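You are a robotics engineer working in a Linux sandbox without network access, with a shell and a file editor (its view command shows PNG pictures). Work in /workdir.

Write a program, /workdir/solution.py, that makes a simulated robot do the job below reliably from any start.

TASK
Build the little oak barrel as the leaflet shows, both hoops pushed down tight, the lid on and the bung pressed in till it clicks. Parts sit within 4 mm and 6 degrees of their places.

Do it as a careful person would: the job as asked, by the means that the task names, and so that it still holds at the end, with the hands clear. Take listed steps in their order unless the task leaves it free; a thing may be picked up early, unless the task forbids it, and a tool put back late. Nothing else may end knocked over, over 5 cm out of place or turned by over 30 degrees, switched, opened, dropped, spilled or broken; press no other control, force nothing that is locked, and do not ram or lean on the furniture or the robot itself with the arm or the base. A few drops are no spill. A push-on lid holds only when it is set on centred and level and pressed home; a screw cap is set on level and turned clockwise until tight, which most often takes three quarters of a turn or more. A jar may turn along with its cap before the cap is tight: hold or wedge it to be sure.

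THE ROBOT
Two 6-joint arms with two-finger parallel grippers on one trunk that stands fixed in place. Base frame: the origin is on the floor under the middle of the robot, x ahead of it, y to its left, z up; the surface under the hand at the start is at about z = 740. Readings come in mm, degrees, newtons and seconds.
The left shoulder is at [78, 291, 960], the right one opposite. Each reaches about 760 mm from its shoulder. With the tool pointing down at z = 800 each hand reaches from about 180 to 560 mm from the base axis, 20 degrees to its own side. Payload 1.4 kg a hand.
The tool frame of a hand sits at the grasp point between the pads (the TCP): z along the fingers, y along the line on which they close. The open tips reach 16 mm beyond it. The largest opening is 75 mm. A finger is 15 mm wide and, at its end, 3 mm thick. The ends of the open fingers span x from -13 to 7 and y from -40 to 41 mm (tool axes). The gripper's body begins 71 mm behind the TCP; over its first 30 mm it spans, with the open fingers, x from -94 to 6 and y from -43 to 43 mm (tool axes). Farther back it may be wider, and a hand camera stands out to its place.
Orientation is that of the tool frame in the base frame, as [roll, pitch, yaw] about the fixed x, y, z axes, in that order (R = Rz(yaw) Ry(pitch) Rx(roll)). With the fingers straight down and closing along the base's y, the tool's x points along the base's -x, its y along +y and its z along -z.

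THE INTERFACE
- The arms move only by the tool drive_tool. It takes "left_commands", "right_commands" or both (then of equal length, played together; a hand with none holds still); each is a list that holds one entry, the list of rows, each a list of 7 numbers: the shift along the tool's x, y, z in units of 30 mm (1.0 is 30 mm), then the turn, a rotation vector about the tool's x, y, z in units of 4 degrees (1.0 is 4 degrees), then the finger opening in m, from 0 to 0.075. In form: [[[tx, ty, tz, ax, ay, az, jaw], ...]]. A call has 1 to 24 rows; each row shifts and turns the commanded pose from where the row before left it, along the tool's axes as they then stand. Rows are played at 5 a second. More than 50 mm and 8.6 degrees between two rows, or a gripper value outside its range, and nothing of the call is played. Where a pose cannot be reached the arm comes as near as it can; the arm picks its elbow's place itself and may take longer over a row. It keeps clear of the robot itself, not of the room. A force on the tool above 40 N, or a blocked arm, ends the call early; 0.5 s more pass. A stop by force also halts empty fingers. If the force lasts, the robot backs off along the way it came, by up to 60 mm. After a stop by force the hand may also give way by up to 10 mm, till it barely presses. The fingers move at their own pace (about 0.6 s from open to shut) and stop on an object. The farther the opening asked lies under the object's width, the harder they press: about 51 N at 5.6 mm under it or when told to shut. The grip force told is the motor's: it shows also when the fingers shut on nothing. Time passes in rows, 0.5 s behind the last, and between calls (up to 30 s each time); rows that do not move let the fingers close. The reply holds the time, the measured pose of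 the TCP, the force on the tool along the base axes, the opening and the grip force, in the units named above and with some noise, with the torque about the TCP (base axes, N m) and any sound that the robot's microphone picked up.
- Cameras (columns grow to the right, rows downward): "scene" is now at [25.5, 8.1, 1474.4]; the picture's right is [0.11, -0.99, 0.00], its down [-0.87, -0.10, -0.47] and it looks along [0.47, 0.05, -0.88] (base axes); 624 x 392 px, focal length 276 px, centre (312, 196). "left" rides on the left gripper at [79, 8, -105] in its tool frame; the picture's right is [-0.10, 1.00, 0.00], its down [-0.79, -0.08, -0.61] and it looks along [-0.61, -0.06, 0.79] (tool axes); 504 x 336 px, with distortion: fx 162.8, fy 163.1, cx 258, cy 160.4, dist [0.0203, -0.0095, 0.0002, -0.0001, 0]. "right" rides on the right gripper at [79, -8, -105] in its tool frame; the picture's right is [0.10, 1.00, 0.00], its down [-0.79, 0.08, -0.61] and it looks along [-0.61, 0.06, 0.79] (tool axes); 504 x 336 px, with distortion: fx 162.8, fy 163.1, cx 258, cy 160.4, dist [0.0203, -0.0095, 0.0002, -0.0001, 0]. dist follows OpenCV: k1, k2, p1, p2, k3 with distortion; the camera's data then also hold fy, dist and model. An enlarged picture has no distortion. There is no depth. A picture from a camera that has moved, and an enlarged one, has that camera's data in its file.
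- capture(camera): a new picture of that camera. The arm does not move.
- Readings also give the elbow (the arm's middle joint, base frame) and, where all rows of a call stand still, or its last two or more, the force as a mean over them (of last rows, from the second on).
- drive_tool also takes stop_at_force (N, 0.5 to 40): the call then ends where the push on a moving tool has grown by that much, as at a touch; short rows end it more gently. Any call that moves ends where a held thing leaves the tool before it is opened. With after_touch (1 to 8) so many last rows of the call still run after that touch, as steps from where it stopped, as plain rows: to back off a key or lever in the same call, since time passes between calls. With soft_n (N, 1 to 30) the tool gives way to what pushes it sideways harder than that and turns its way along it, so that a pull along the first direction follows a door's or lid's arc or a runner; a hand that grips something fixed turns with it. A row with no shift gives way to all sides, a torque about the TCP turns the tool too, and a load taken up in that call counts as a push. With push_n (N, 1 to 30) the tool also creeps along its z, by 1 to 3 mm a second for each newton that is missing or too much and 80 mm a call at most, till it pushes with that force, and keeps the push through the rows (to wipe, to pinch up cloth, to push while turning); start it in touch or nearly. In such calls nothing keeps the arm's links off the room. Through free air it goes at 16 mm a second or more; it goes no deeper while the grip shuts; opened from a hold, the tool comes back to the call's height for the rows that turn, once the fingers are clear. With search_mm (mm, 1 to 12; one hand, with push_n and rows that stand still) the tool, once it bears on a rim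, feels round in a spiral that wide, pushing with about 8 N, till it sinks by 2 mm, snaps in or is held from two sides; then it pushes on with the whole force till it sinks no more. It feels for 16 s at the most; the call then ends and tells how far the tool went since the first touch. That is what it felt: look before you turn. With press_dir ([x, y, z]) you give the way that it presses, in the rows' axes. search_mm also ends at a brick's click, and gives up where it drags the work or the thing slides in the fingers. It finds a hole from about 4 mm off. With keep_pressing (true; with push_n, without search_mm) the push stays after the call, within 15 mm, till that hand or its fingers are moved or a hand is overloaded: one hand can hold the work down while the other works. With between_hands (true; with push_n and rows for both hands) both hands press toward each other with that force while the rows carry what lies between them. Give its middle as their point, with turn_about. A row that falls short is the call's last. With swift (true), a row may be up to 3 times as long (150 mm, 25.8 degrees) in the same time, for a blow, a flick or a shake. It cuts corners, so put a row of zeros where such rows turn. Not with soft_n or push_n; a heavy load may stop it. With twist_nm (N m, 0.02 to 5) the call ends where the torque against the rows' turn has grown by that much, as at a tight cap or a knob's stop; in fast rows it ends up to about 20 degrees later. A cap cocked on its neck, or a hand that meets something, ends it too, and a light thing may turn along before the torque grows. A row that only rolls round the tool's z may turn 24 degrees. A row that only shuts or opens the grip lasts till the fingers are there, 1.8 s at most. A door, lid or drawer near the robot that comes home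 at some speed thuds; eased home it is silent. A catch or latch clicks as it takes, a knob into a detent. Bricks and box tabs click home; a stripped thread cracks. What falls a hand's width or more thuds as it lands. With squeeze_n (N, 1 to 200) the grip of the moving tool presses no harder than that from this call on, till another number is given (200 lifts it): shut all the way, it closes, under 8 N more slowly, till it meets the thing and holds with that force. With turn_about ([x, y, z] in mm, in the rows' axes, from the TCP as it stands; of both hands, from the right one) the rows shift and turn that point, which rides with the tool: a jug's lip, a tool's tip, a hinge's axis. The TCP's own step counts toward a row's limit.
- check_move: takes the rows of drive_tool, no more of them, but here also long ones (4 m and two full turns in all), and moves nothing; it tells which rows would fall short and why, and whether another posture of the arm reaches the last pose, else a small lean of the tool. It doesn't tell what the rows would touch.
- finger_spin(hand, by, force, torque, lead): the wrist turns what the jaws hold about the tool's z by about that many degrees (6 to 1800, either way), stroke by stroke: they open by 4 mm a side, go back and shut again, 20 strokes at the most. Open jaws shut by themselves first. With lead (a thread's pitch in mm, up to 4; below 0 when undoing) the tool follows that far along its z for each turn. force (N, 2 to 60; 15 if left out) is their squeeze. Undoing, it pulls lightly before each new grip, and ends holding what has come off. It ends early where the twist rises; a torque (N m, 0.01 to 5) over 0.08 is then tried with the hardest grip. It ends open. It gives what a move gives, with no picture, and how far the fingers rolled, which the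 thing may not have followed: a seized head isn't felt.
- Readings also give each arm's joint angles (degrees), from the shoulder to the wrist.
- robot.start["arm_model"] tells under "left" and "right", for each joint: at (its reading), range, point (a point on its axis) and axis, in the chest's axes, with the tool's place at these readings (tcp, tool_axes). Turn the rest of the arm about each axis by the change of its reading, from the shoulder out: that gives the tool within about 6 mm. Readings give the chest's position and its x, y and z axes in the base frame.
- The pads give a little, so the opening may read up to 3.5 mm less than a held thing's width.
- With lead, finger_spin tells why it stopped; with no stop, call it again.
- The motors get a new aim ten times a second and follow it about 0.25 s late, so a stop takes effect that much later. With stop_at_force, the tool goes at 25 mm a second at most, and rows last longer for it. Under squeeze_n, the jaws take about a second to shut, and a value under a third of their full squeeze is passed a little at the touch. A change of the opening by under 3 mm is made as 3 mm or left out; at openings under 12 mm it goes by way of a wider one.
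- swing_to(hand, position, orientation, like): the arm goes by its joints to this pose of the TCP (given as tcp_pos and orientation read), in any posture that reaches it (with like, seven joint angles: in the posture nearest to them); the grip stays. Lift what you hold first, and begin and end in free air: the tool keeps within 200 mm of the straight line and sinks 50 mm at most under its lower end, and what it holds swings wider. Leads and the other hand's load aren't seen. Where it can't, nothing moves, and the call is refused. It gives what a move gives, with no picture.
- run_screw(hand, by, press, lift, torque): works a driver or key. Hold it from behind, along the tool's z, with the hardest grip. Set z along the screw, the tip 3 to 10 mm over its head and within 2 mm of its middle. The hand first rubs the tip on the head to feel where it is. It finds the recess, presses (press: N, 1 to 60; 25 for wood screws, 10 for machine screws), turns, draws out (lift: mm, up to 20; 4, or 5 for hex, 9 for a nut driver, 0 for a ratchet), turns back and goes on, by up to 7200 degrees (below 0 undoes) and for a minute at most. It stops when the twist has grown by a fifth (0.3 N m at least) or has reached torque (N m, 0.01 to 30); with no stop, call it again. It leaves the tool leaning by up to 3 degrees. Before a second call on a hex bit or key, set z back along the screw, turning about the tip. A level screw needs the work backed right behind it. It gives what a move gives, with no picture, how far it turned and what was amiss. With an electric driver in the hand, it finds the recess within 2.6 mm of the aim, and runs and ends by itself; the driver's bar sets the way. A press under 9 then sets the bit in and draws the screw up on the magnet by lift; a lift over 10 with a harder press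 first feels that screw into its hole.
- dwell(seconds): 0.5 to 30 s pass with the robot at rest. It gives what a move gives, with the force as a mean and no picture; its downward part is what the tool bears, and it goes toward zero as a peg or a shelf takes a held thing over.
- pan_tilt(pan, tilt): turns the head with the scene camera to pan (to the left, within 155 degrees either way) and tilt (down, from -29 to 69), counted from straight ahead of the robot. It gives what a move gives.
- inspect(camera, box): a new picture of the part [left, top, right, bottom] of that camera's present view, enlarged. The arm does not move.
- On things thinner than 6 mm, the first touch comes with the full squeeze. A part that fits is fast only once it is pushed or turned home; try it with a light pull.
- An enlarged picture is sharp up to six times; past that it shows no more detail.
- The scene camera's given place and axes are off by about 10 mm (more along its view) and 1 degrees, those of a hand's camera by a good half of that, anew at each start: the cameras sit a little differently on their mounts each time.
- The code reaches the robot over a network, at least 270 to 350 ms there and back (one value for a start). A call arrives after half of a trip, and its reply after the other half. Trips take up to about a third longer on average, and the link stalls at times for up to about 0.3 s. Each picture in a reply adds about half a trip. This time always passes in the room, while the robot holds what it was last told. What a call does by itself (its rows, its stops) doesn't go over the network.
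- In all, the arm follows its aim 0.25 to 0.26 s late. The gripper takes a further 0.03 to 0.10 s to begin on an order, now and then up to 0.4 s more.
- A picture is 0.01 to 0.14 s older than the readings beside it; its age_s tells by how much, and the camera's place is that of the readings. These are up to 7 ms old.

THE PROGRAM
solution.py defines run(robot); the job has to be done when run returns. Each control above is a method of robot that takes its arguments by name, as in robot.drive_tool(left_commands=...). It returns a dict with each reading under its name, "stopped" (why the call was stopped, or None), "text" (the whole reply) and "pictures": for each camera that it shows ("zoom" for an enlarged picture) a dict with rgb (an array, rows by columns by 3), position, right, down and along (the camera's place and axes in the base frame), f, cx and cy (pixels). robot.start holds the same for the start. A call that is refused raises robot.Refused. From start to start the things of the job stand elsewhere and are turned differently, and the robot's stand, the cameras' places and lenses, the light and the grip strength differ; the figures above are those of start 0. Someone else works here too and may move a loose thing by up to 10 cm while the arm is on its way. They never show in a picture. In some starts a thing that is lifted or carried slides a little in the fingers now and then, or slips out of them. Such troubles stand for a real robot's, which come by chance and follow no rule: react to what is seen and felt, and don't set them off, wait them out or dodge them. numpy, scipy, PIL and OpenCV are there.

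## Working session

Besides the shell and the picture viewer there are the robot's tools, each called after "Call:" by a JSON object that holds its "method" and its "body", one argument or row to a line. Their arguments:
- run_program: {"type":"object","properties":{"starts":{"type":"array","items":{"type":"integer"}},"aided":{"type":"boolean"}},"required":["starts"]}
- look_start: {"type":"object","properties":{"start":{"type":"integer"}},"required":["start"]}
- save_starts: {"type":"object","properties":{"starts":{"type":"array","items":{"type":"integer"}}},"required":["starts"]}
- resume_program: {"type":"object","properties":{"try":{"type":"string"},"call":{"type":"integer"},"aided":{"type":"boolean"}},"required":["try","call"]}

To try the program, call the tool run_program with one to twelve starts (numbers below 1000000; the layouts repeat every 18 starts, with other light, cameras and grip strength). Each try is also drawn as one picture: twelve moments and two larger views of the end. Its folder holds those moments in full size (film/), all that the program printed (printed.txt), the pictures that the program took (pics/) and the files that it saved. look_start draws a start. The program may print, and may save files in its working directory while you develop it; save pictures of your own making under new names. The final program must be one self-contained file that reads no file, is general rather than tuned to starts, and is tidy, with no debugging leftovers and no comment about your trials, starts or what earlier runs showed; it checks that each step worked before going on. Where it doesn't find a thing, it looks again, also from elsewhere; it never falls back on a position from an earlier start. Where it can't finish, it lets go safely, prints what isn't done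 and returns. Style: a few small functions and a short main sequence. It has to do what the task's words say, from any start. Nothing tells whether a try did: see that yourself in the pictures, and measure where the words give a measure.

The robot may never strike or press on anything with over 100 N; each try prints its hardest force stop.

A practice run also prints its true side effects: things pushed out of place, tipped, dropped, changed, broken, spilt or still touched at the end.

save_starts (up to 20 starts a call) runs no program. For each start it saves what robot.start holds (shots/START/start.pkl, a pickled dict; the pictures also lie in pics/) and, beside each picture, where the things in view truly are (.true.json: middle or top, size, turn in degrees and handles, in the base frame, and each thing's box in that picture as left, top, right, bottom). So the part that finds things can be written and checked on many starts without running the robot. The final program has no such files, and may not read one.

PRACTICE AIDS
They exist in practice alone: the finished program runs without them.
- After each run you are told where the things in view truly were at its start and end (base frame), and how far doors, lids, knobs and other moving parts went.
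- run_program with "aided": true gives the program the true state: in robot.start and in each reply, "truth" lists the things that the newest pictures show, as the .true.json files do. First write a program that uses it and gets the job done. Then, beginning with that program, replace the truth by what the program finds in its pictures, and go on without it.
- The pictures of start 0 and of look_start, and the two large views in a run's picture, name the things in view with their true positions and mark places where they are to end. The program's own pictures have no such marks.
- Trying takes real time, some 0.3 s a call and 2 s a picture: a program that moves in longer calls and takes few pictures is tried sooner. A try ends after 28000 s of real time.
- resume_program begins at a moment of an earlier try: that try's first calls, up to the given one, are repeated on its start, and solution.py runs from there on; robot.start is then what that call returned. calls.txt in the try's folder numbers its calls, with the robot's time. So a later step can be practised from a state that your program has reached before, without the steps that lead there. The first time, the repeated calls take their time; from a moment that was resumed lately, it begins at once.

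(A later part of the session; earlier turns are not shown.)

View /workdir/pics/m0.png

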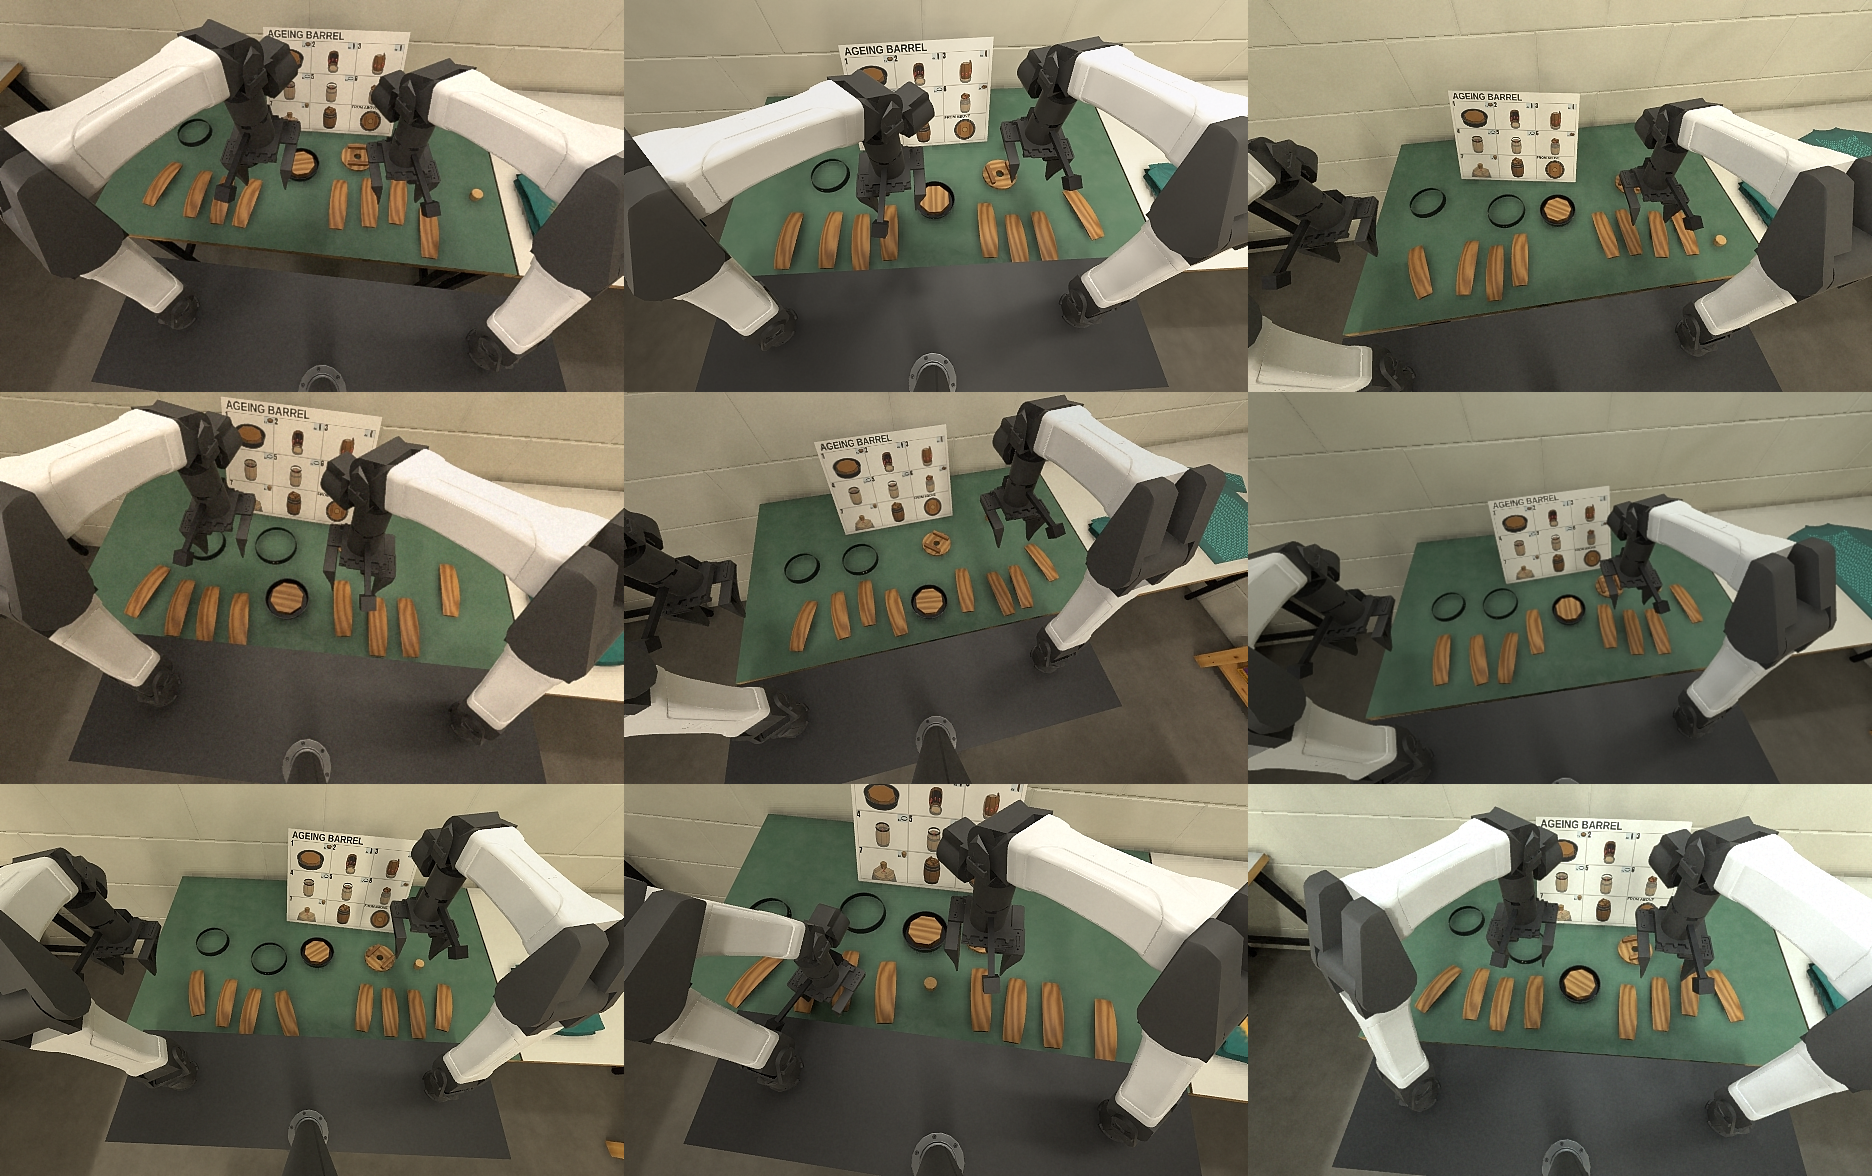

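View /workdir/pics/m1.png

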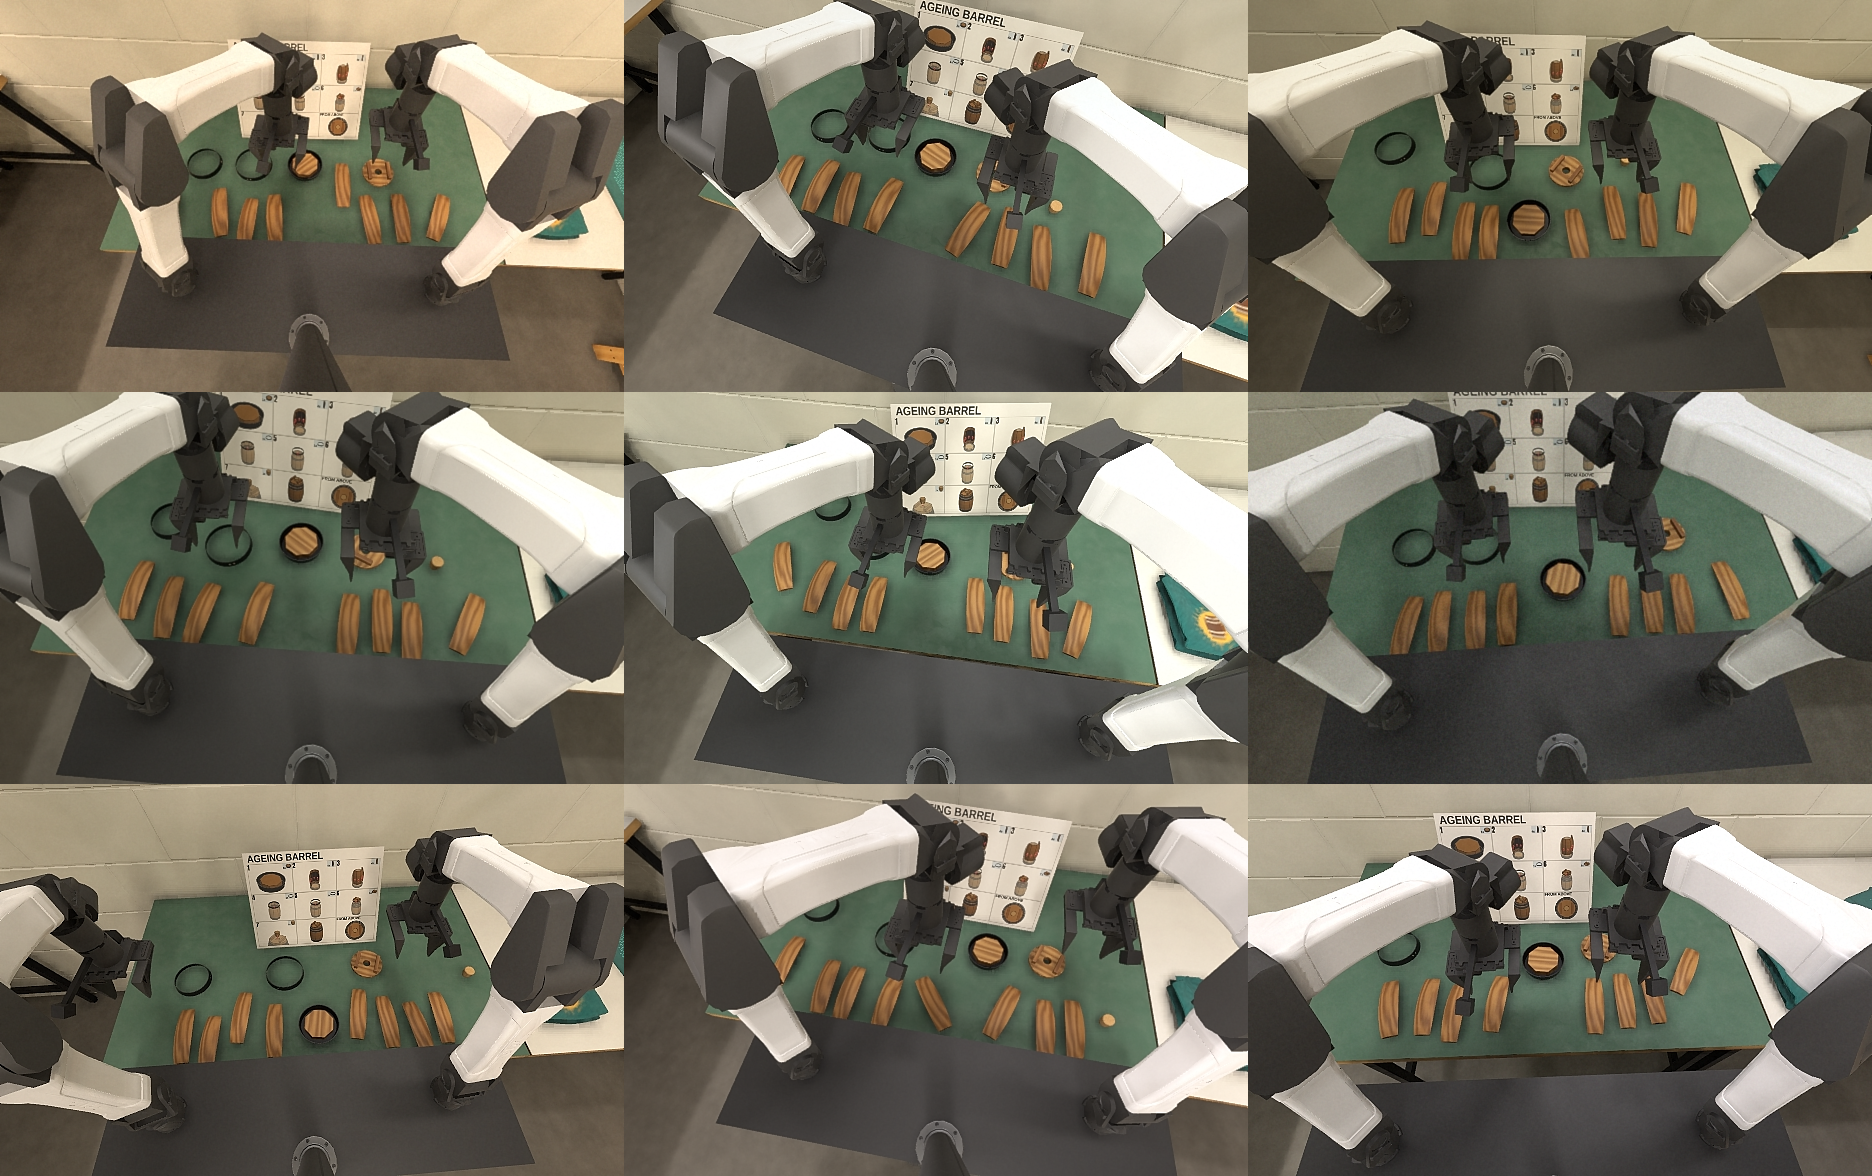

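```bash
cd /workdir; cat > solution.py <<'E'
def run(robot):
    r=robot.inspect(camera='scene',box=[185,28,335,145])
    print(r['text'])
    print({k:v for k,v in r['pictures']['zoom'].items() if k!='rgb'}, r['pictures']['zoom']['rgb'].shape)
    for b in ([190,45,250,100],[230,45,290,100],[270,35,330,90],[195,80,255,135],[235,80,295,135],[275,70,335,125],[200,105,260,150]):
        robot.inspect(camera='scene',box=b)
    for b in ([275,180,335,240],[285,125,340,180],[210,140,265,195],[150,150,205,200],[220,175,300,255]):
        robot.inspect(camera='scene',box=b)
    print([a for a in dir(robot)])
E
```

```text
(no output)
```

Call:
{"method": "run_program", "body": {
  "starts": [4],
  "aided": true
}}

```text
start 4: the program ran to its end; ended at 6 s after 13 calls; force stops 0; side effects: none; picture: runs/003_start4/film.png
truly, at the start (base frame, mm): barrel foot middle [315.0, -60.0, 752.0], turned 85.0 degrees; oak stave middle [338.0, -186.0, 751.0], turned -159.0 degrees; oak stave middle [300.0, -300.0, 751.0], turned -148.0 degrees; oak stave middle [310.0, -375.0, 751.0], turned -177.0 degrees; oak stave middle [384.0, -485.0, 751.0], turned 165.0 degrees; oak stave middle [309.0, 51.0, 751.0], turned -148.0 degrees; oak stave middle [362.0, 138.0, 751.0], turned -148.0 degrees; oak stave middle [338.0, 224.0, 751.0], turned 126.0 degrees; oak stave middle [327.0, 335.0, 751.0], turned 147.0 degrees; large hoop middle [534.0, 145.0, 748.0], turned -170.0 degrees; small hoop middle [541.0, 346.0, 748.0], turned 26.0 degrees; barrel lid middle [538.0, -135.0, 755.0], turned -42.0 degrees; cork bung middle [617.0, -365.0, 755.0], turned -24.0 degrees
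truly, at the end (base frame, mm): barrel foot middle [315.0, -60.0, 752.0], turned 85.0 degrees; oak stave middle [338.0, -186.0, 751.0], turned -159.0 degrees; oak stave middle [300.0, -300.0, 751.0], turned -148.0 degrees; oak stave middle [310.0, -375.0, 751.0], turned -177.0 degrees; oak stave middle [384.0, -485.0, 751.0], turned 165.0 degrees; oak stave middle [309.0, 51.0, 751.0], turned -148.0 degrees; oak stave middle [362.0, 138.0, 751.0], turned -148.0 degrees; oak stave middle [338.0, 224.0, 751.0], turned 126.0 degrees; oak stave middle [327.0, 335.0, 751.0], turned 147.0 degrees; large hoop middle [534.0, 145.0, 748.0], turned -170.0 degrees; small hoop middle [541.0, 346.0, 748.0], turned 26.0 degrees; barrel lid middle [538.0, -135.0, 755.0], turned -42.0 degrees; cork bung middle [617.0, -365.0, 755.0], turned -24.0 degrees
3.35 times; it has an f, cx and cy of its own
{'position': array([  21. ,  -15.7, 1471.8]), 'right': array([-0.2275, -0.9738,  0.    ]), 'down': array([-0.8735,  0.2041, -0.4419]), 'along': array([ 0.4303, -0.1005, -0.8971]), 'f': 795.1, 'cx': 486.2, 'cy': 562.9, 'age_s': 0.037} (392, 624, 3)
['Refused', '__class__', '__delattr__', '__dict__', '__dir__', '__doc__', '__eq__', '__firstlineno__', '__format__', '__ge__', '__getattr__', '__getattribute__', '__getstate__', '__gt__', '__hash__', '__init__', '__init_subclass__', '__le__', '__lt__', '__module__', '__ne__', '__new__', '__reduce__', '__reduce_ex__', '__repr__', '__setattr__', '__sizeof__', '__static_attributes__', '__str__', '__subclasshook__', '__weakref__', '_answer', '_n', 'start']
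```

```bash
cd /workdir; ls -R runs/003_start4; cat runs/003_start4/calls.txt; cat > mont.py <<'E'
import sys
from PIL import Image
out=sys.argv[1]; n=int(sys.argv[2]); fs=sys.argv[3:]
ims=[Image.open(f).convert('RGB') for f in fs]
w=max(i.width for i in ims); h=max(i.height for i in ims)
W=Image.new('RGB',(w*n,h*((len(ims)+n-1)//n)))
for k,i in enumerate(ims): W.paste(i,(w*(k%n),h*(k//n)))
W.save(out)
E
python3 mont.py pics/a.png 3 $(ls runs/003_start4/pics/*zoom*.png | head -8); python3 mont.py pics/b.png 3 $(ls runs/003_start4/pics/*zoom*.png | tail -5)
```

```text
runs/003_start4:
calls.txt
film
film.png
pics
printed.txt
solution.py

runs/003_start4/film:
00_0s.png
01_0s.png
02_0s.png
03_5s.png
04_5s.png
05_5s.png
06_5s.png
07_5s.png
08_5s.png
09_6s.png
10_6s.png
11_6s.png

runs/003_start4/pics:
000_left.json
000_left.png
000_right.json
000_right.png
000_scene.json
000_scene.png
001_zoom.json
001_zoom.png
002_zoom.json
002_zoom.png
003_zoom.json
003_zoom.png
004_zoom.json
004_zoom.png
005_zoom.json
005_zoom.png
006_zoom.json
006_zoom.png
007_zoom.json
007_zoom.png
008_zoom.json
008_zoom.png
009_zoom.json
009_zoom.png
010_zoom.json
010_zoom.png
011_zoom.json
011_zoom.png
013_zoom.json
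013_zoom.png
014_zoom.json
014_zoom.png
1 0.2 s inspect
2 0.7 s inspect
3 1.2 s inspect
4 1.7 s inspect
5 2.1 s inspect
6 2.6 s inspect
7 3.1 s inspect
8 3.6 s inspect
9 4.1 s inspect
10 4.6 s inspect
11 5.1 s inspect
12 5.5 s inspect
13 6.0 s inspect
```

View /workdir/pics/a.png

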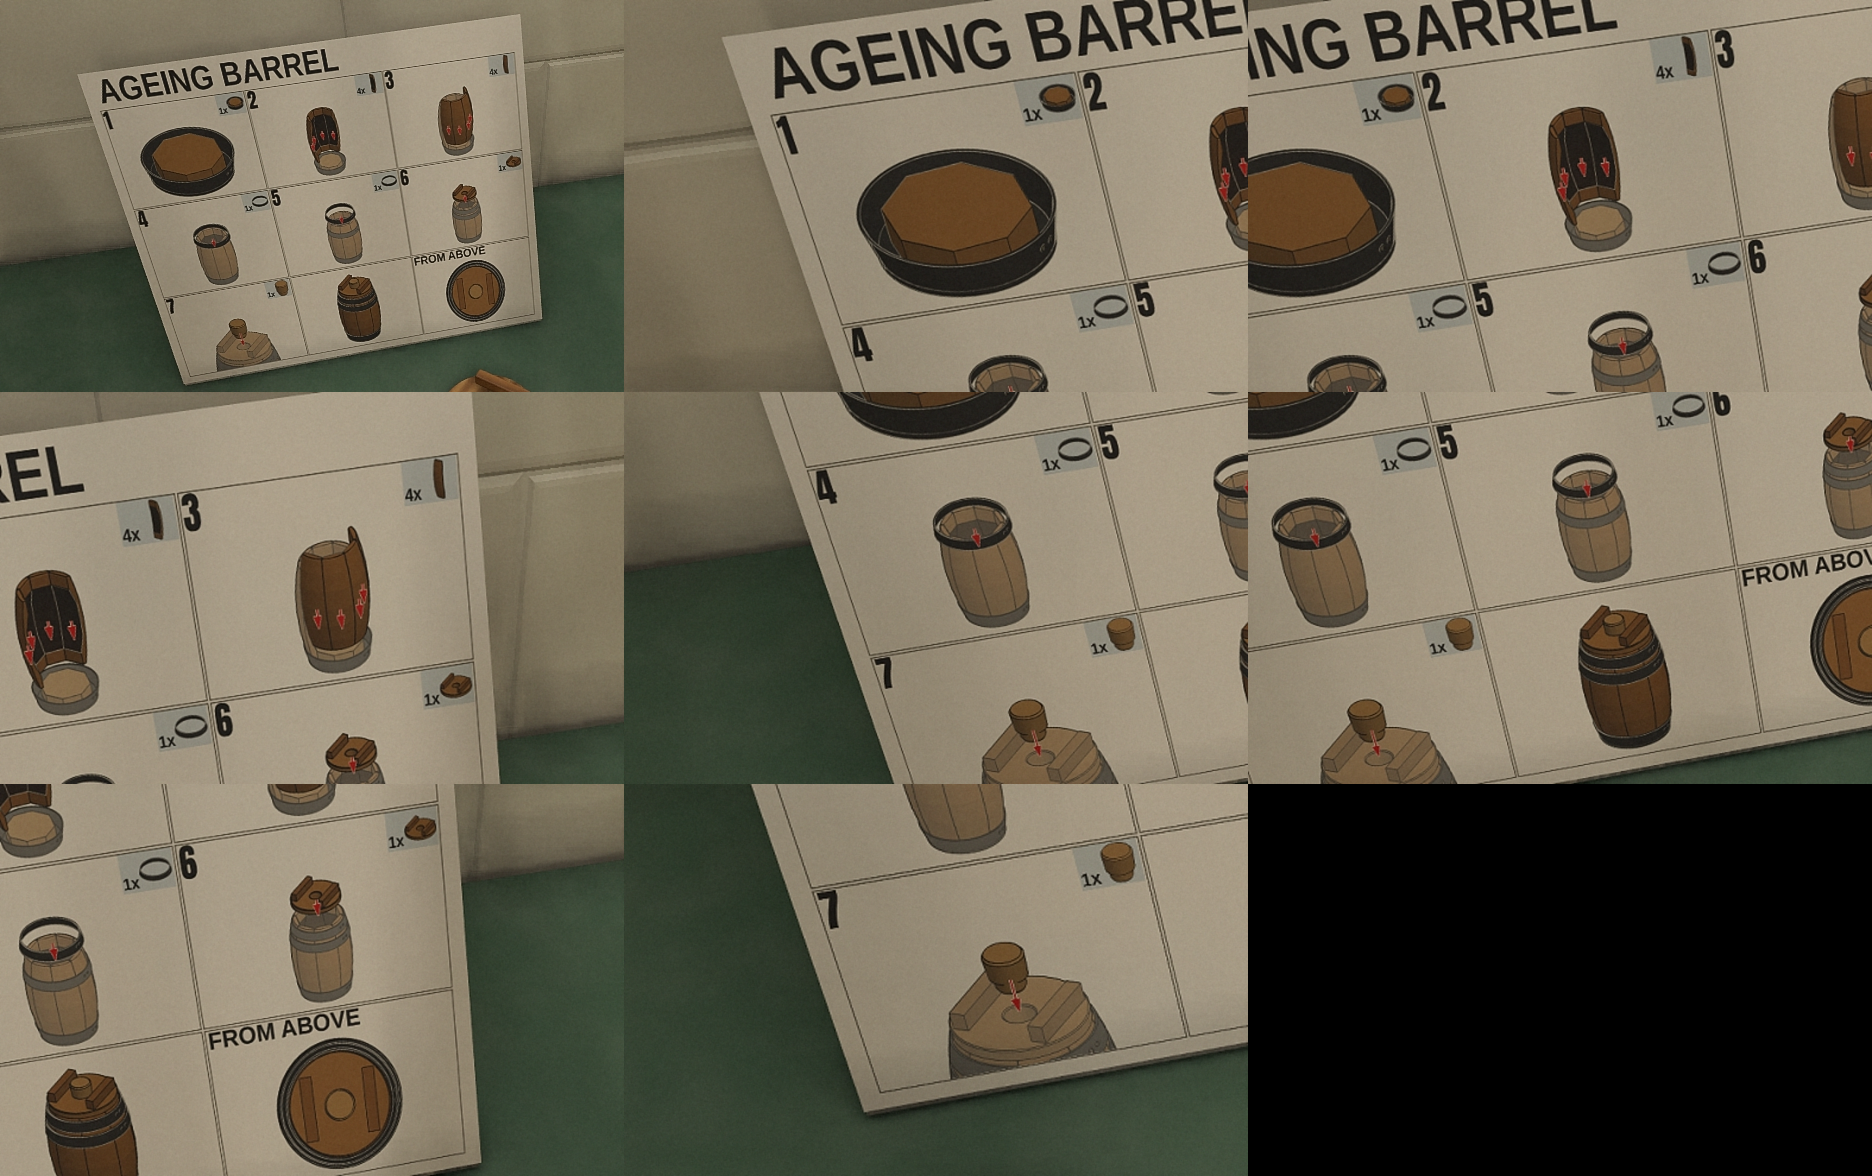

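View /workdir/pics/b.png

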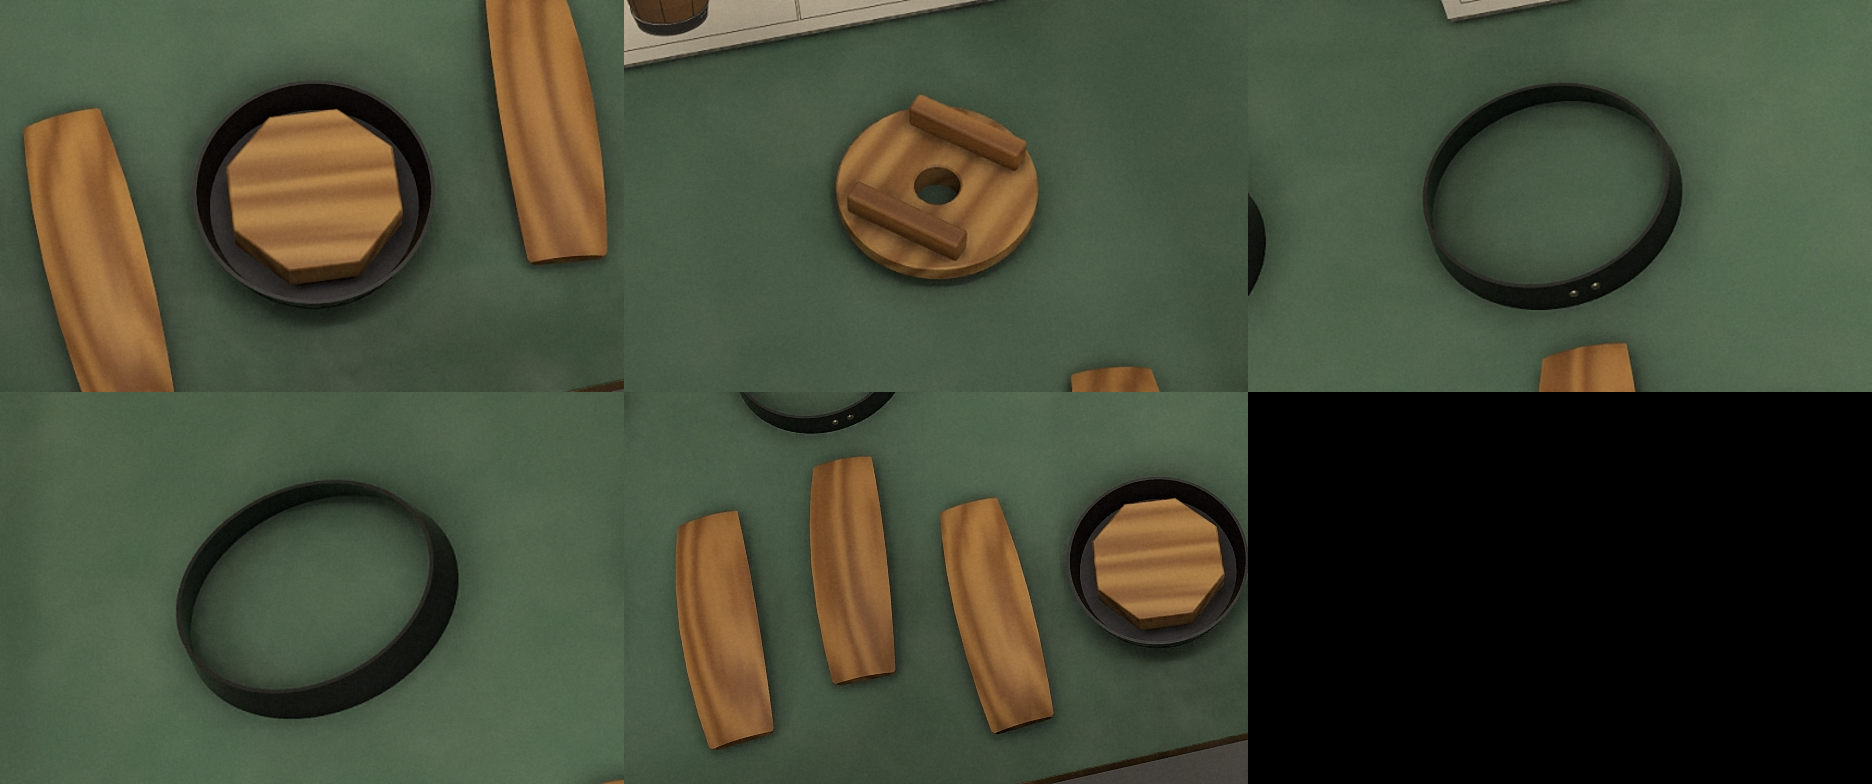

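```bash
cd /workdir; cat > solution.py <<'E'
import numpy as np, time
from scipy.spatial.transform import Rotation as Rot
def show(tag,r,h='left'):
    print(tag,r['time_s'],r[h+'_tcp_pos'],r[h+'_orientation'],r[h+'_force'],r[h+'_finger_gap'],r[h+'_joint angles'],r['stopped'],list(r.get('pictures',{})))
def run(robot):
    show('s',robot.start)
    z=[0,0,0,0,0,0,0.075]
    r=robot.drive_tool(left_commands=[[z]]); show('zero',r); print(r['text']); print(r.keys())
    for i in range(2):
        r=robot.drive_tool(left_commands=[[z,z]]); show('zero',r)
    for k in range(3):
        r=robot.drive_tool(left_commands=[[[0,0,1,0,0,0,0.075]]]); show('down30',r)
    r=robot.dwell(seconds=1); show('dwell',r)
    for k in range(6):
        r=robot.drive_tool(left_commands=[[[0,0,-1/30,0,0,0,0.075]]]); show('up1',r)
    for k in range(6):
        r=robot.drive_tool(left_commands=[[[0,-1/30,0,0,0,0,0.075]]]); show('y-1',r)
    for k in range(6):
        r=robot.drive_tool(left_commands=[[[-1/30,0,0,0,0,0,0.075]]]); show('x-1',r)
    r=robot.check_move(left_commands=[[[-20,0,0,0,0,0,0.075]]]); print(r)
    r=robot.swing_to(hand='left',position=[330,300,900],orientation=[180,0,180]); show('swing',r); print(r['text'])
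    r=robot.drive_tool(left_commands=[[z,z]]); show('zero',r)
    r=robot.pan_tilt(pan=0,tilt=60); show('pan',r); print(r['text'])
    r=robot.capture(camera='left'); print(r.keys()); print(r['text'])
E
```

```text
(no output)
```

Call:
{"method": "run_program", "body": {
  "starts": [4]
}}

```text
start 4: the program ran to its end; ended at 32 s after 30 calls; force stops 0; side effects: none; picture: runs/004_start4/film.png
truly, at the start (base frame, mm): barrel foot middle [315.0, -60.0, 752.0], turned 85.0 degrees; oak stave middle [338.0, -186.0, 751.0], turned -159.0 degrees; oak stave middle [300.0, -300.0, 751.0], turned -148.0 degrees; oak stave middle [310.0, -375.0, 751.0], turned -177.0 degrees; oak stave middle [384.0, -485.0, 751.0], turned 165.0 degrees; oak stave middle [309.0, 51.0, 751.0], turned -148.0 degrees; oak stave middle [362.0, 138.0, 751.0], turned -148.0 degrees; oak stave middle [338.0, 224.0, 751.0], turned 126.0 degrees; oak stave middle [327.0, 335.0, 751.0], turned 147.0 degrees; large hoop middle [534.0, 145.0, 748.0], turned -170.0 degrees; small hoop middle [541.0, 346.0, 748.0], turned 26.0 degrees; barrel lid middle [538.0, -135.0, 755.0], turned -42.0 degrees; cork bung middle [617.0, -365.0, 755.0], turned -24.0 degrees
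truly, at the end (base frame, mm): barrel foot middle [315.0, -60.0, 752.0], turned 85.0 degrees; oak stave middle [338.0, -186.0, 751.0], turned -159.0 degrees; oak stave middle [300.0, -300.0, 751.0], turned -148.0 degrees; oak stave middle [310.0, -375.0, 751.0], turned -177.0 degrees; oak stave middle [384.0, -485.0, 751.0], turned 165.0 degrees; oak stave middle [309.0, 51.0, 751.0], turned -148.0 degrees; oak stave middle [362.0, 138.0, 751.0], turned -148.0 degrees; oak stave middle [338.0, 224.0, 751.0], turned 126.0 degrees; oak stave middle [327.0, 335.0, 751.0], turned 147.0 degrees; large hoop middle [534.0, 145.0, 748.0], turned -170.0 degrees; small hoop middle [541.0, 346.0, 748.0], turned 26.0 degrees; barrel lid middle [538.0, -135.0, 755.0], turned -42.0 degrees; cork bung middle [617.0, -365.0, 755.0], turned -24.0 degrees
]
x-1 26.0 [296.5, 406.5, 877.8] [179.5, 0.0, 179.9] [-1.3, 0.3, 0.1] 75.0 [-20.5, 10.6, 0.0, 116.9, 52.3, 90.5, -20.6] None []
x-1 27.0 [297.6, 406.6, 877.7] [179.5, 0.0, 179.9] [-0.7, -1.3, 0.2] 75.0 [-20.5, 10.8, 0.0, 116.7, 52.4, 90.5, -20.5] None []
{'stopped': None, 'text': 'left hand would fall short: row 1 (row 1: joint 4 at its end (1 is at the shoulder); short by 384.0 mm and 0.0 degrees; no clear posture reaches the last pose from here)', 'left hand would fall short': 'row 1 (row 1: joint 4 at its end (1 is at the shoulder); short by 384.0 mm and 0.0 degrees; no clear posture reaches the last pose from here)', 'pictures': {}}
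swing 28.6 [330.7, 300.1, 899.8] [-179.9, 0.0, 179.9] [-2.5, 0.5, -1.1] 75.0 [0.0, 11.9, 0.0, 109.9, 58.1, 89.9, -0.1] None []
time_s: 28.6
left_tcp_pos: [330.7, 300.1, 899.8]
left_orientation: [-179.9, 0.0, 179.9]
left_force: [-2.5, 0.5, -1.1]
left_ft_torque: [0.03, -0.02, -0.05]
left_finger_gap: 75.0
left_grasp_force: 0.1
left_joint angles: [0.0, 11.9, 0.0, 109.9, 58.1, 89.9, -0.1]
left_elbow: [135.2, 300.1, 1217.9]
right_tcp_pos: [326.1, -273.1, 1006.3]
right_orientation: [-179.8, 0.1, 179.9]
right_force: [-0.1, 1.0, 0.2]
right_ft_torque: [0.0, -0.02, 0.01]
right_finger_gap: 75.0
right_grasp_force: 0.1
right_joint angles: [5.1, 8.7, 0.0, 89.2, 82.0, 90.2, 5.1]
right_elbow: [120.0, -294.9, 1221.2]
chest position: [0.0, 0.0, 960.0]
chest axes: [[1.0, 0.0, 0.0], [0.0, 1.0, 0.0], [0.0, 0.0, 1.0]]
head pan, tilt: [-13.2, 63.8]
zero 29.8 [330.9, 299.8, 900.2] [-179.9, 0.1, 179.8] [-1.0, -0.2, -0.3] 75.0 [0.0, 11.9, 0.0, 109.8, 58.2, 89.9, -0.2] None []
pan 31.3 [330.9, 299.8, 900.2] [-179.9, 0.1, 179.8] [-1.2, -0.7, -0.2] 75.0 [0.0, 11.9, 0.0, 109.8, 58.2, 89.9, -0.2] None []
time_s: 31.3
left_tcp_pos: [330.9, 299.8, 900.2]
left_orientation: [-179.9, 0.1, 179.8]
left_force: [-1.2, -0.7, -0.2]
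left_ft_torque: [0.01, -0.01, 0.0]
left_finger_gap: 75.0
left_grasp_force: 0.1
left_joint angles: [0.0, 11.9, 0.0, 109.8, 58.2, 89.9, -0.2]
left_elbow: [135.2, 300.1, 1217.9]
right_tcp_pos: [326.1, -273.0, 1006.2]
right_orientation: [-179.8, 0.1, 180.0]
right_force: [0.1, 0.2, -0.1]
right_ft_torque: [-0.01, 0.0, 0.02]
right_finger_gap: 75.0
right_grasp_force: 0.0
right_joint angles: [5.1, 8.7, 0.0, 89.2, 82.0, 90.2, 5.1]
right_elbow: [120.0, -294.9, 1221.2]
chest position: [0.0, 0.0, 960.0]
chest axes: [[1.0, 0.0, 0.0], [0.0, 1.0, 0.0], [0.0, 0.0, 1.0]]
head pan, tilt: [0.0, 59.9]
dict_keys(['stopped', 'text', 'taken', 'pictures'])
taken
```

```bash
cd /workdir; d=$(ls -d runs/* | tail -1); cat $d/printed.txt; ls $d/pics | wc -l
```

```text
s 0.0 [292.0, 411.4, 961.4] [179.5, -0.2, -179.9] [0.4, 0.2, -0.4] 75.0 [-21.8, 5.7, 0.0, 102.9, 71.4, 90.5, -21.7] None ['scene', 'right', 'left']
zero 0.9 [291.8, 411.6, 961.4] [179.5, -0.2, -179.9] [-0.8, 0.0, 0.5] 75.0 [-21.8, 5.7, 0.0, 102.9, 71.4, 90.5, -21.7] None []
time_s: 0.9
left_tcp_pos: [291.8, 411.6, 961.4]
left_orientation: [179.5, -0.2, -179.9]
left_force: [-0.8, 0.0, 0.5]
left_mean force: [-0.32, 0.14, -0.27]
left_ft_torque: [-0.06, -0.01, 0.0]
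left_finger_gap: 75.0
left_grasp_force: 0.1
left_joint angles: [-21.8, 5.7, 0.0, 102.9, 71.4, 90.5, -21.7]
left_elbow: [102.9, 317.0, 1223.0]
right_tcp_pos: [326.3, -272.8, 1006.3]
right_orientation: [-179.8, 0.1, 180.0]
right_force: [0.1, -0.4, -0.6]
right_mean force: [-0.02, -0.14, 0.26]
right_ft_torque: [-0.01, 0.0, 0.01]
right_finger_gap: 75.0
right_grasp_force: 0.1
right_joint angles: [5.1, 8.8, 0.0, 89.1, 82.0, 90.2, 5.1]
right_elbow: [120.0, -294.9, 1221.2]
left joints allow a turn about the tool's z of: [100.0, -150.0]
chest position: [0.0, 0.0, 960.0]
chest axes: [[1.0, 0.0, 0.0], [0.0, 1.0, 0.0], [0.0, 0.0, 1.0]]
head pan, tilt: [-13.2, 63.8]
dict_keys(['stopped', 'text', 'time_s', 'left_tcp_pos', 'left_orientation', 'left_force', 'left_mean force', 'left_ft_torque', 'left_finger_gap', 'left_grasp_force', 'left_joint angles', 'left_elbow', 'right_tcp_pos', 'right_orientation', 'right_force', 'right_mean force', 'right_ft_torque', 'right_finger_gap', 'right_grasp_force', 'right_joint angles', 'right_elbow', "left joints allow a turn about the tool's z of", 'chest position', 'chest axes', 'head pan, tilt', 'pictures'])
zero 2.2 [291.8, 411.6, 961.4] [179.5, -0.2, -179.9] [-0.4, 0.8, -0.2] 75.0 [-21.8, 5.7, 0.0, 102.9, 71.4, 90.5, -21.7] None []
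zero 3.4 [291.8, 411.6, 961.4] [179.5, -0.2, -179.9] [-0.4, -0.1, 0.5] 75.0 [-21.8, 5.7, 0.0, 102.9, 71.4, 90.5, -21.7] None []
down30 4.5 [291.9, 412.0, 932.3] [179.5, 0.0, -179.9] [0.0, 0.2, 2.0] 75.0 [-21.8, 6.5, 0.0, 108.7, 64.7, 90.5, -21.7] None []
down30 5.5 [291.7, 412.2, 902.1] [179.4, 0.0, -179.9] [0.1, 0.1, 1.3] 75.0 [-21.9, 8.2, 0.0, 113.8, 57.8, 90.5, -21.7] None []
down30 6.5 [291.6, 412.6, 871.4] [179.5, -0.1, -179.8] [0.3, 0.1, 1.4] 75.0 [-22.0, 10.7, 0.0, 118.3, 50.9, 90.5, -21.8] None []
dwell 8.4 [291.4, 412.5, 871.4] [179.5, -0.1, -179.8] [0.3, -0.5, 1.4] 75.0 [-22.0, 10.7, 0.0, 118.3, 50.9, 90.5, -21.8] None []
up1 9.4 [292.1, 412.2, 871.4] [179.5, -0.2, -179.9] [-0.9, -0.5, 0.1] 75.0 [-21.8, 10.8, 0.0, 118.2, 50.9, 90.5, -21.8] None []
up1 10.4 [292.1, 412.5, 872.3] [179.5, -0.2, -179.9] [0.2, -0.6, -0.8] 75.0 [-21.9, 10.8, 0.0, 118.0, 51.1, 90.5, -21.8] None []
up1 11.4 [292.1, 412.3, 873.4] [179.5, -0.2, -179.9] [-0.4, -0.2, -1.1] 75.0 [-21.9, 10.7, 0.0, 117.8, 51.4, 90.5, -21.8] None []
up1 12.5 [292.1, 412.7, 874.0] [179.5, -0.1, -179.8] [1.8, 0.4, 0.0] 75.0 [-22.0, 10.6, 0.0, 117.8, 51.4, 90.5, -21.8] None []
up1 13.5 [292.0, 412.6, 875.6] [179.5, -0.2, -179.9] [1.1, 0.8, -0.7] 75.0 [-21.9, 10.5, 0.0, 117.5, 51.9, 90.5, -21.8] None []
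up1 14.6 [291.8, 413.0, 876.9] [179.5, -0.1, -179.8] [-1.9, -1.0, -0.3] 75.0 [-22.0, 10.4, 0.0, 117.4, 52.1, 90.5, -21.8] None []
y-1 15.6 [292.4, 412.4, 876.8] [179.5, -0.1, -179.9] [0.6, 0.7, 0.3] 75.0 [-21.8, 10.4, 0.0, 117.4, 52.1, 90.5, -21.8] None []
y-1 16.6 [291.8, 410.5, 877.1] [179.5, -0.2, 180.0] [0.9, 0.2, -1.1] 75.0 [-21.5, 10.1, 0.0, 117.6, 52.2, 90.5, -21.5] None []
y-1 17.7 [291.7, 409.9, 877.8] [179.5, -0.1, 180.0] [0.3, 0.4, 0.0] 75.0 [-21.4, 10.0, 0.0, 117.6, 52.3, 90.5, -21.4] None []
y-1 18.7 [292.1, 408.9, 877.5] [179.5, -0.1, 180.0] [1.3, 1.1, 0.8] 75.0 [-21.2, 10.0, 0.0, 117.6, 52.3, 90.5, -21.2] None []
y-1 19.8 [292.2, 407.8, 877.5] [179.5, -0.2, 180.0] [2.9, 1.5, -0.3] 75.0 [-21.1, 10.0, 0.0, 117.7, 52.3, 90.5, -21.1] None []
y-1 20.8 [291.4, 407.2, 877.1] [179.5, -0.2, 180.0] [1.5, 1.3, -0.4] 75.0 [-20.9, 10.0, 0.0, 117.9, 52.3, 90.5, -21.0] None []
x-1 21.8 [291.7, 407.2, 877.1] [179.5, -0.2, 179.9] [-0.4, -0.2, -0.3] 75.0 [-20.9, 10.0, 0.0, 117.8, 52.3, 90.5, -21.0] None []
x-1 22.8 [293.6, 406.8, 877.5] [179.5, -0.1, 180.0] [-2.3, -0.8, -1.0] 75.0 [-20.8, 10.2, 0.0, 117.5, 52.3, 90.5, -20.8] None []
x-1 23.9 [294.4, 407.2, 877.6] [179.5, -0.1, 179.9] [-1.7, -0.8, 0.3] 75.0 [-20.7, 10.3, 0.0, 117.3, 52.3, 90.5, -20.8] None []
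x-1 24.9 [295.2, 406.2, 877.7] [179.5, 0.0, 179.9] [-1.8, -0.3, 0.0] 75.0 [-20.5, 10.3, 0.0, 117.2, 52.3, 90.5, -20.6] None []
x-1 26.0 [296.5, 406.5, 877.8] [179.5, 0.0, 179.9] [-1.3, 0.3, 0.1] 75.0 [-20.5, 10.6, 0.0, 116.9, 52.3, 90.5, -20.6] None []
x-1 27.0 [297.6, 406.6, 877.7] [179.5, 0.0, 179.9] [-0.7, -1.3, 0.2] 75.0 [-20.5, 10.8, 0.0, 116.7, 52.4, 90.5, -20.5] None []
{'stopped': None, 'text': 'left hand would fall short: row 1 (row 1: joint 4 at its end (1 is at the shoulder); short by 384.0 mm and 0.0 degrees; no clear posture reaches the last pose from here)', 'left hand would fall short': 'row 1 (row 1: joint 4 at its end (1 is at the shoulder); short by 384.0 mm and 0.0 degrees; no clear posture reaches the last pose from here)', 'pictures': {}}
swing 28.6 [330.7, 300.1, 899.8] [-179.9, 0.0, 179.9] [-2.5, 0.5, -1.1] 75.0 [0.0, 11.9, 0.0, 109.9, 58.1, 89.9, -0.1] None []
time_s: 28.6
left_tcp_pos: [330.7, 300.1, 899.8]
left_orientation: [-179.9, 0.0, 179.9]
left_force: [-2.5, 0.5, -1.1]
left_ft_torque: [0.03, -0.02, -0.05]
left_finger_gap: 75.0
left_grasp_force: 0.1
left_joint angles: [0.0, 11.9, 0.0, 109.9, 58.1, 89.9, -0.1]
left_elbow: [135.2, 300.1, 1217.9]
right_tcp_pos: [326.1, -273.1, 1006.3]
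right_orientation: [-179.8, 0.1, 179.9]
right_force: [-0.1, 1.0, 0.2]
right_ft_torque: [0.0, -0.02, 0.01]
right_finger_gap: 75.0
right_grasp_force: 0.1
right_joint angles: [5.1, 8.7, 0.0, 89.2, 82.0, 90.2, 5.1]
right_elbow: [120.0, -294.9, 1221.2]
chest position: [0.0, 0.0, 960.0]
chest axes: [[1.0, 0.0, 0.0], [0.0, 1.0, 0.0], [0.0, 0.0, 1.0]]
head pan, tilt: [-13.2, 63.8]
zero 29.8 [330.9, 299.8, 900.2] [-179.9, 0.1, 179.8] [-1.0, -0.2, -0.3] 75.0 [0.0, 11.9, 0.0, 109.8, 58.2, 89.9, -0.2] None []
pan 31.3 [330.9, 299.8, 900.2] [-179.9, 0.1, 179.8] [-1.2, -0.7, -0.2] 75.0 [0.0, 11.9, 0.0, 109.8, 58.2, 89.9, -0.2] None []
time_s: 31.3
left_tcp_pos: [330.9, 299.8, 900.2]
left_orientation: [-179.9, 0.1, 179.8]
left_force: [-1.2, -0.7, -0.2]
left_ft_torque: [0.01, -0.01, 0.0]
left_finger_gap: 75.0
left_grasp_force: 0.1
left_joint angles: [0.0, 11.9, 0.0, 109.8, 58.2, 89.9, -0.2]
left_elbow: [135.2, 300.1, 1217.9]
right_tcp_pos: [326.1, -273.0, 1006.2]
right_orientation: [-179.8, 0.1, 180.0]
right_force: [0.1, 0.2, -0.1]
right_ft_torque: [-0.01, 0.0, 0.02]
right_finger_gap: 75.0
right_grasp_force: 0.0
right_joint angles: [5.1, 8.7, 0.0, 89.2, 82.0, 90.2, 5.1]
right_elbow: [120.0, -294.9, 1221.2]
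chest position: [0.0, 0.0, 960.0]
chest axes: [[1.0, 0.0, 0.0], [0.0, 1.0, 0.0], [0.0, 0.0, 1.0]]
head pan, tilt: [0.0, 59.9]
dict_keys(['stopped', 'text', 'taken', 'pictures'])
taken
8
```

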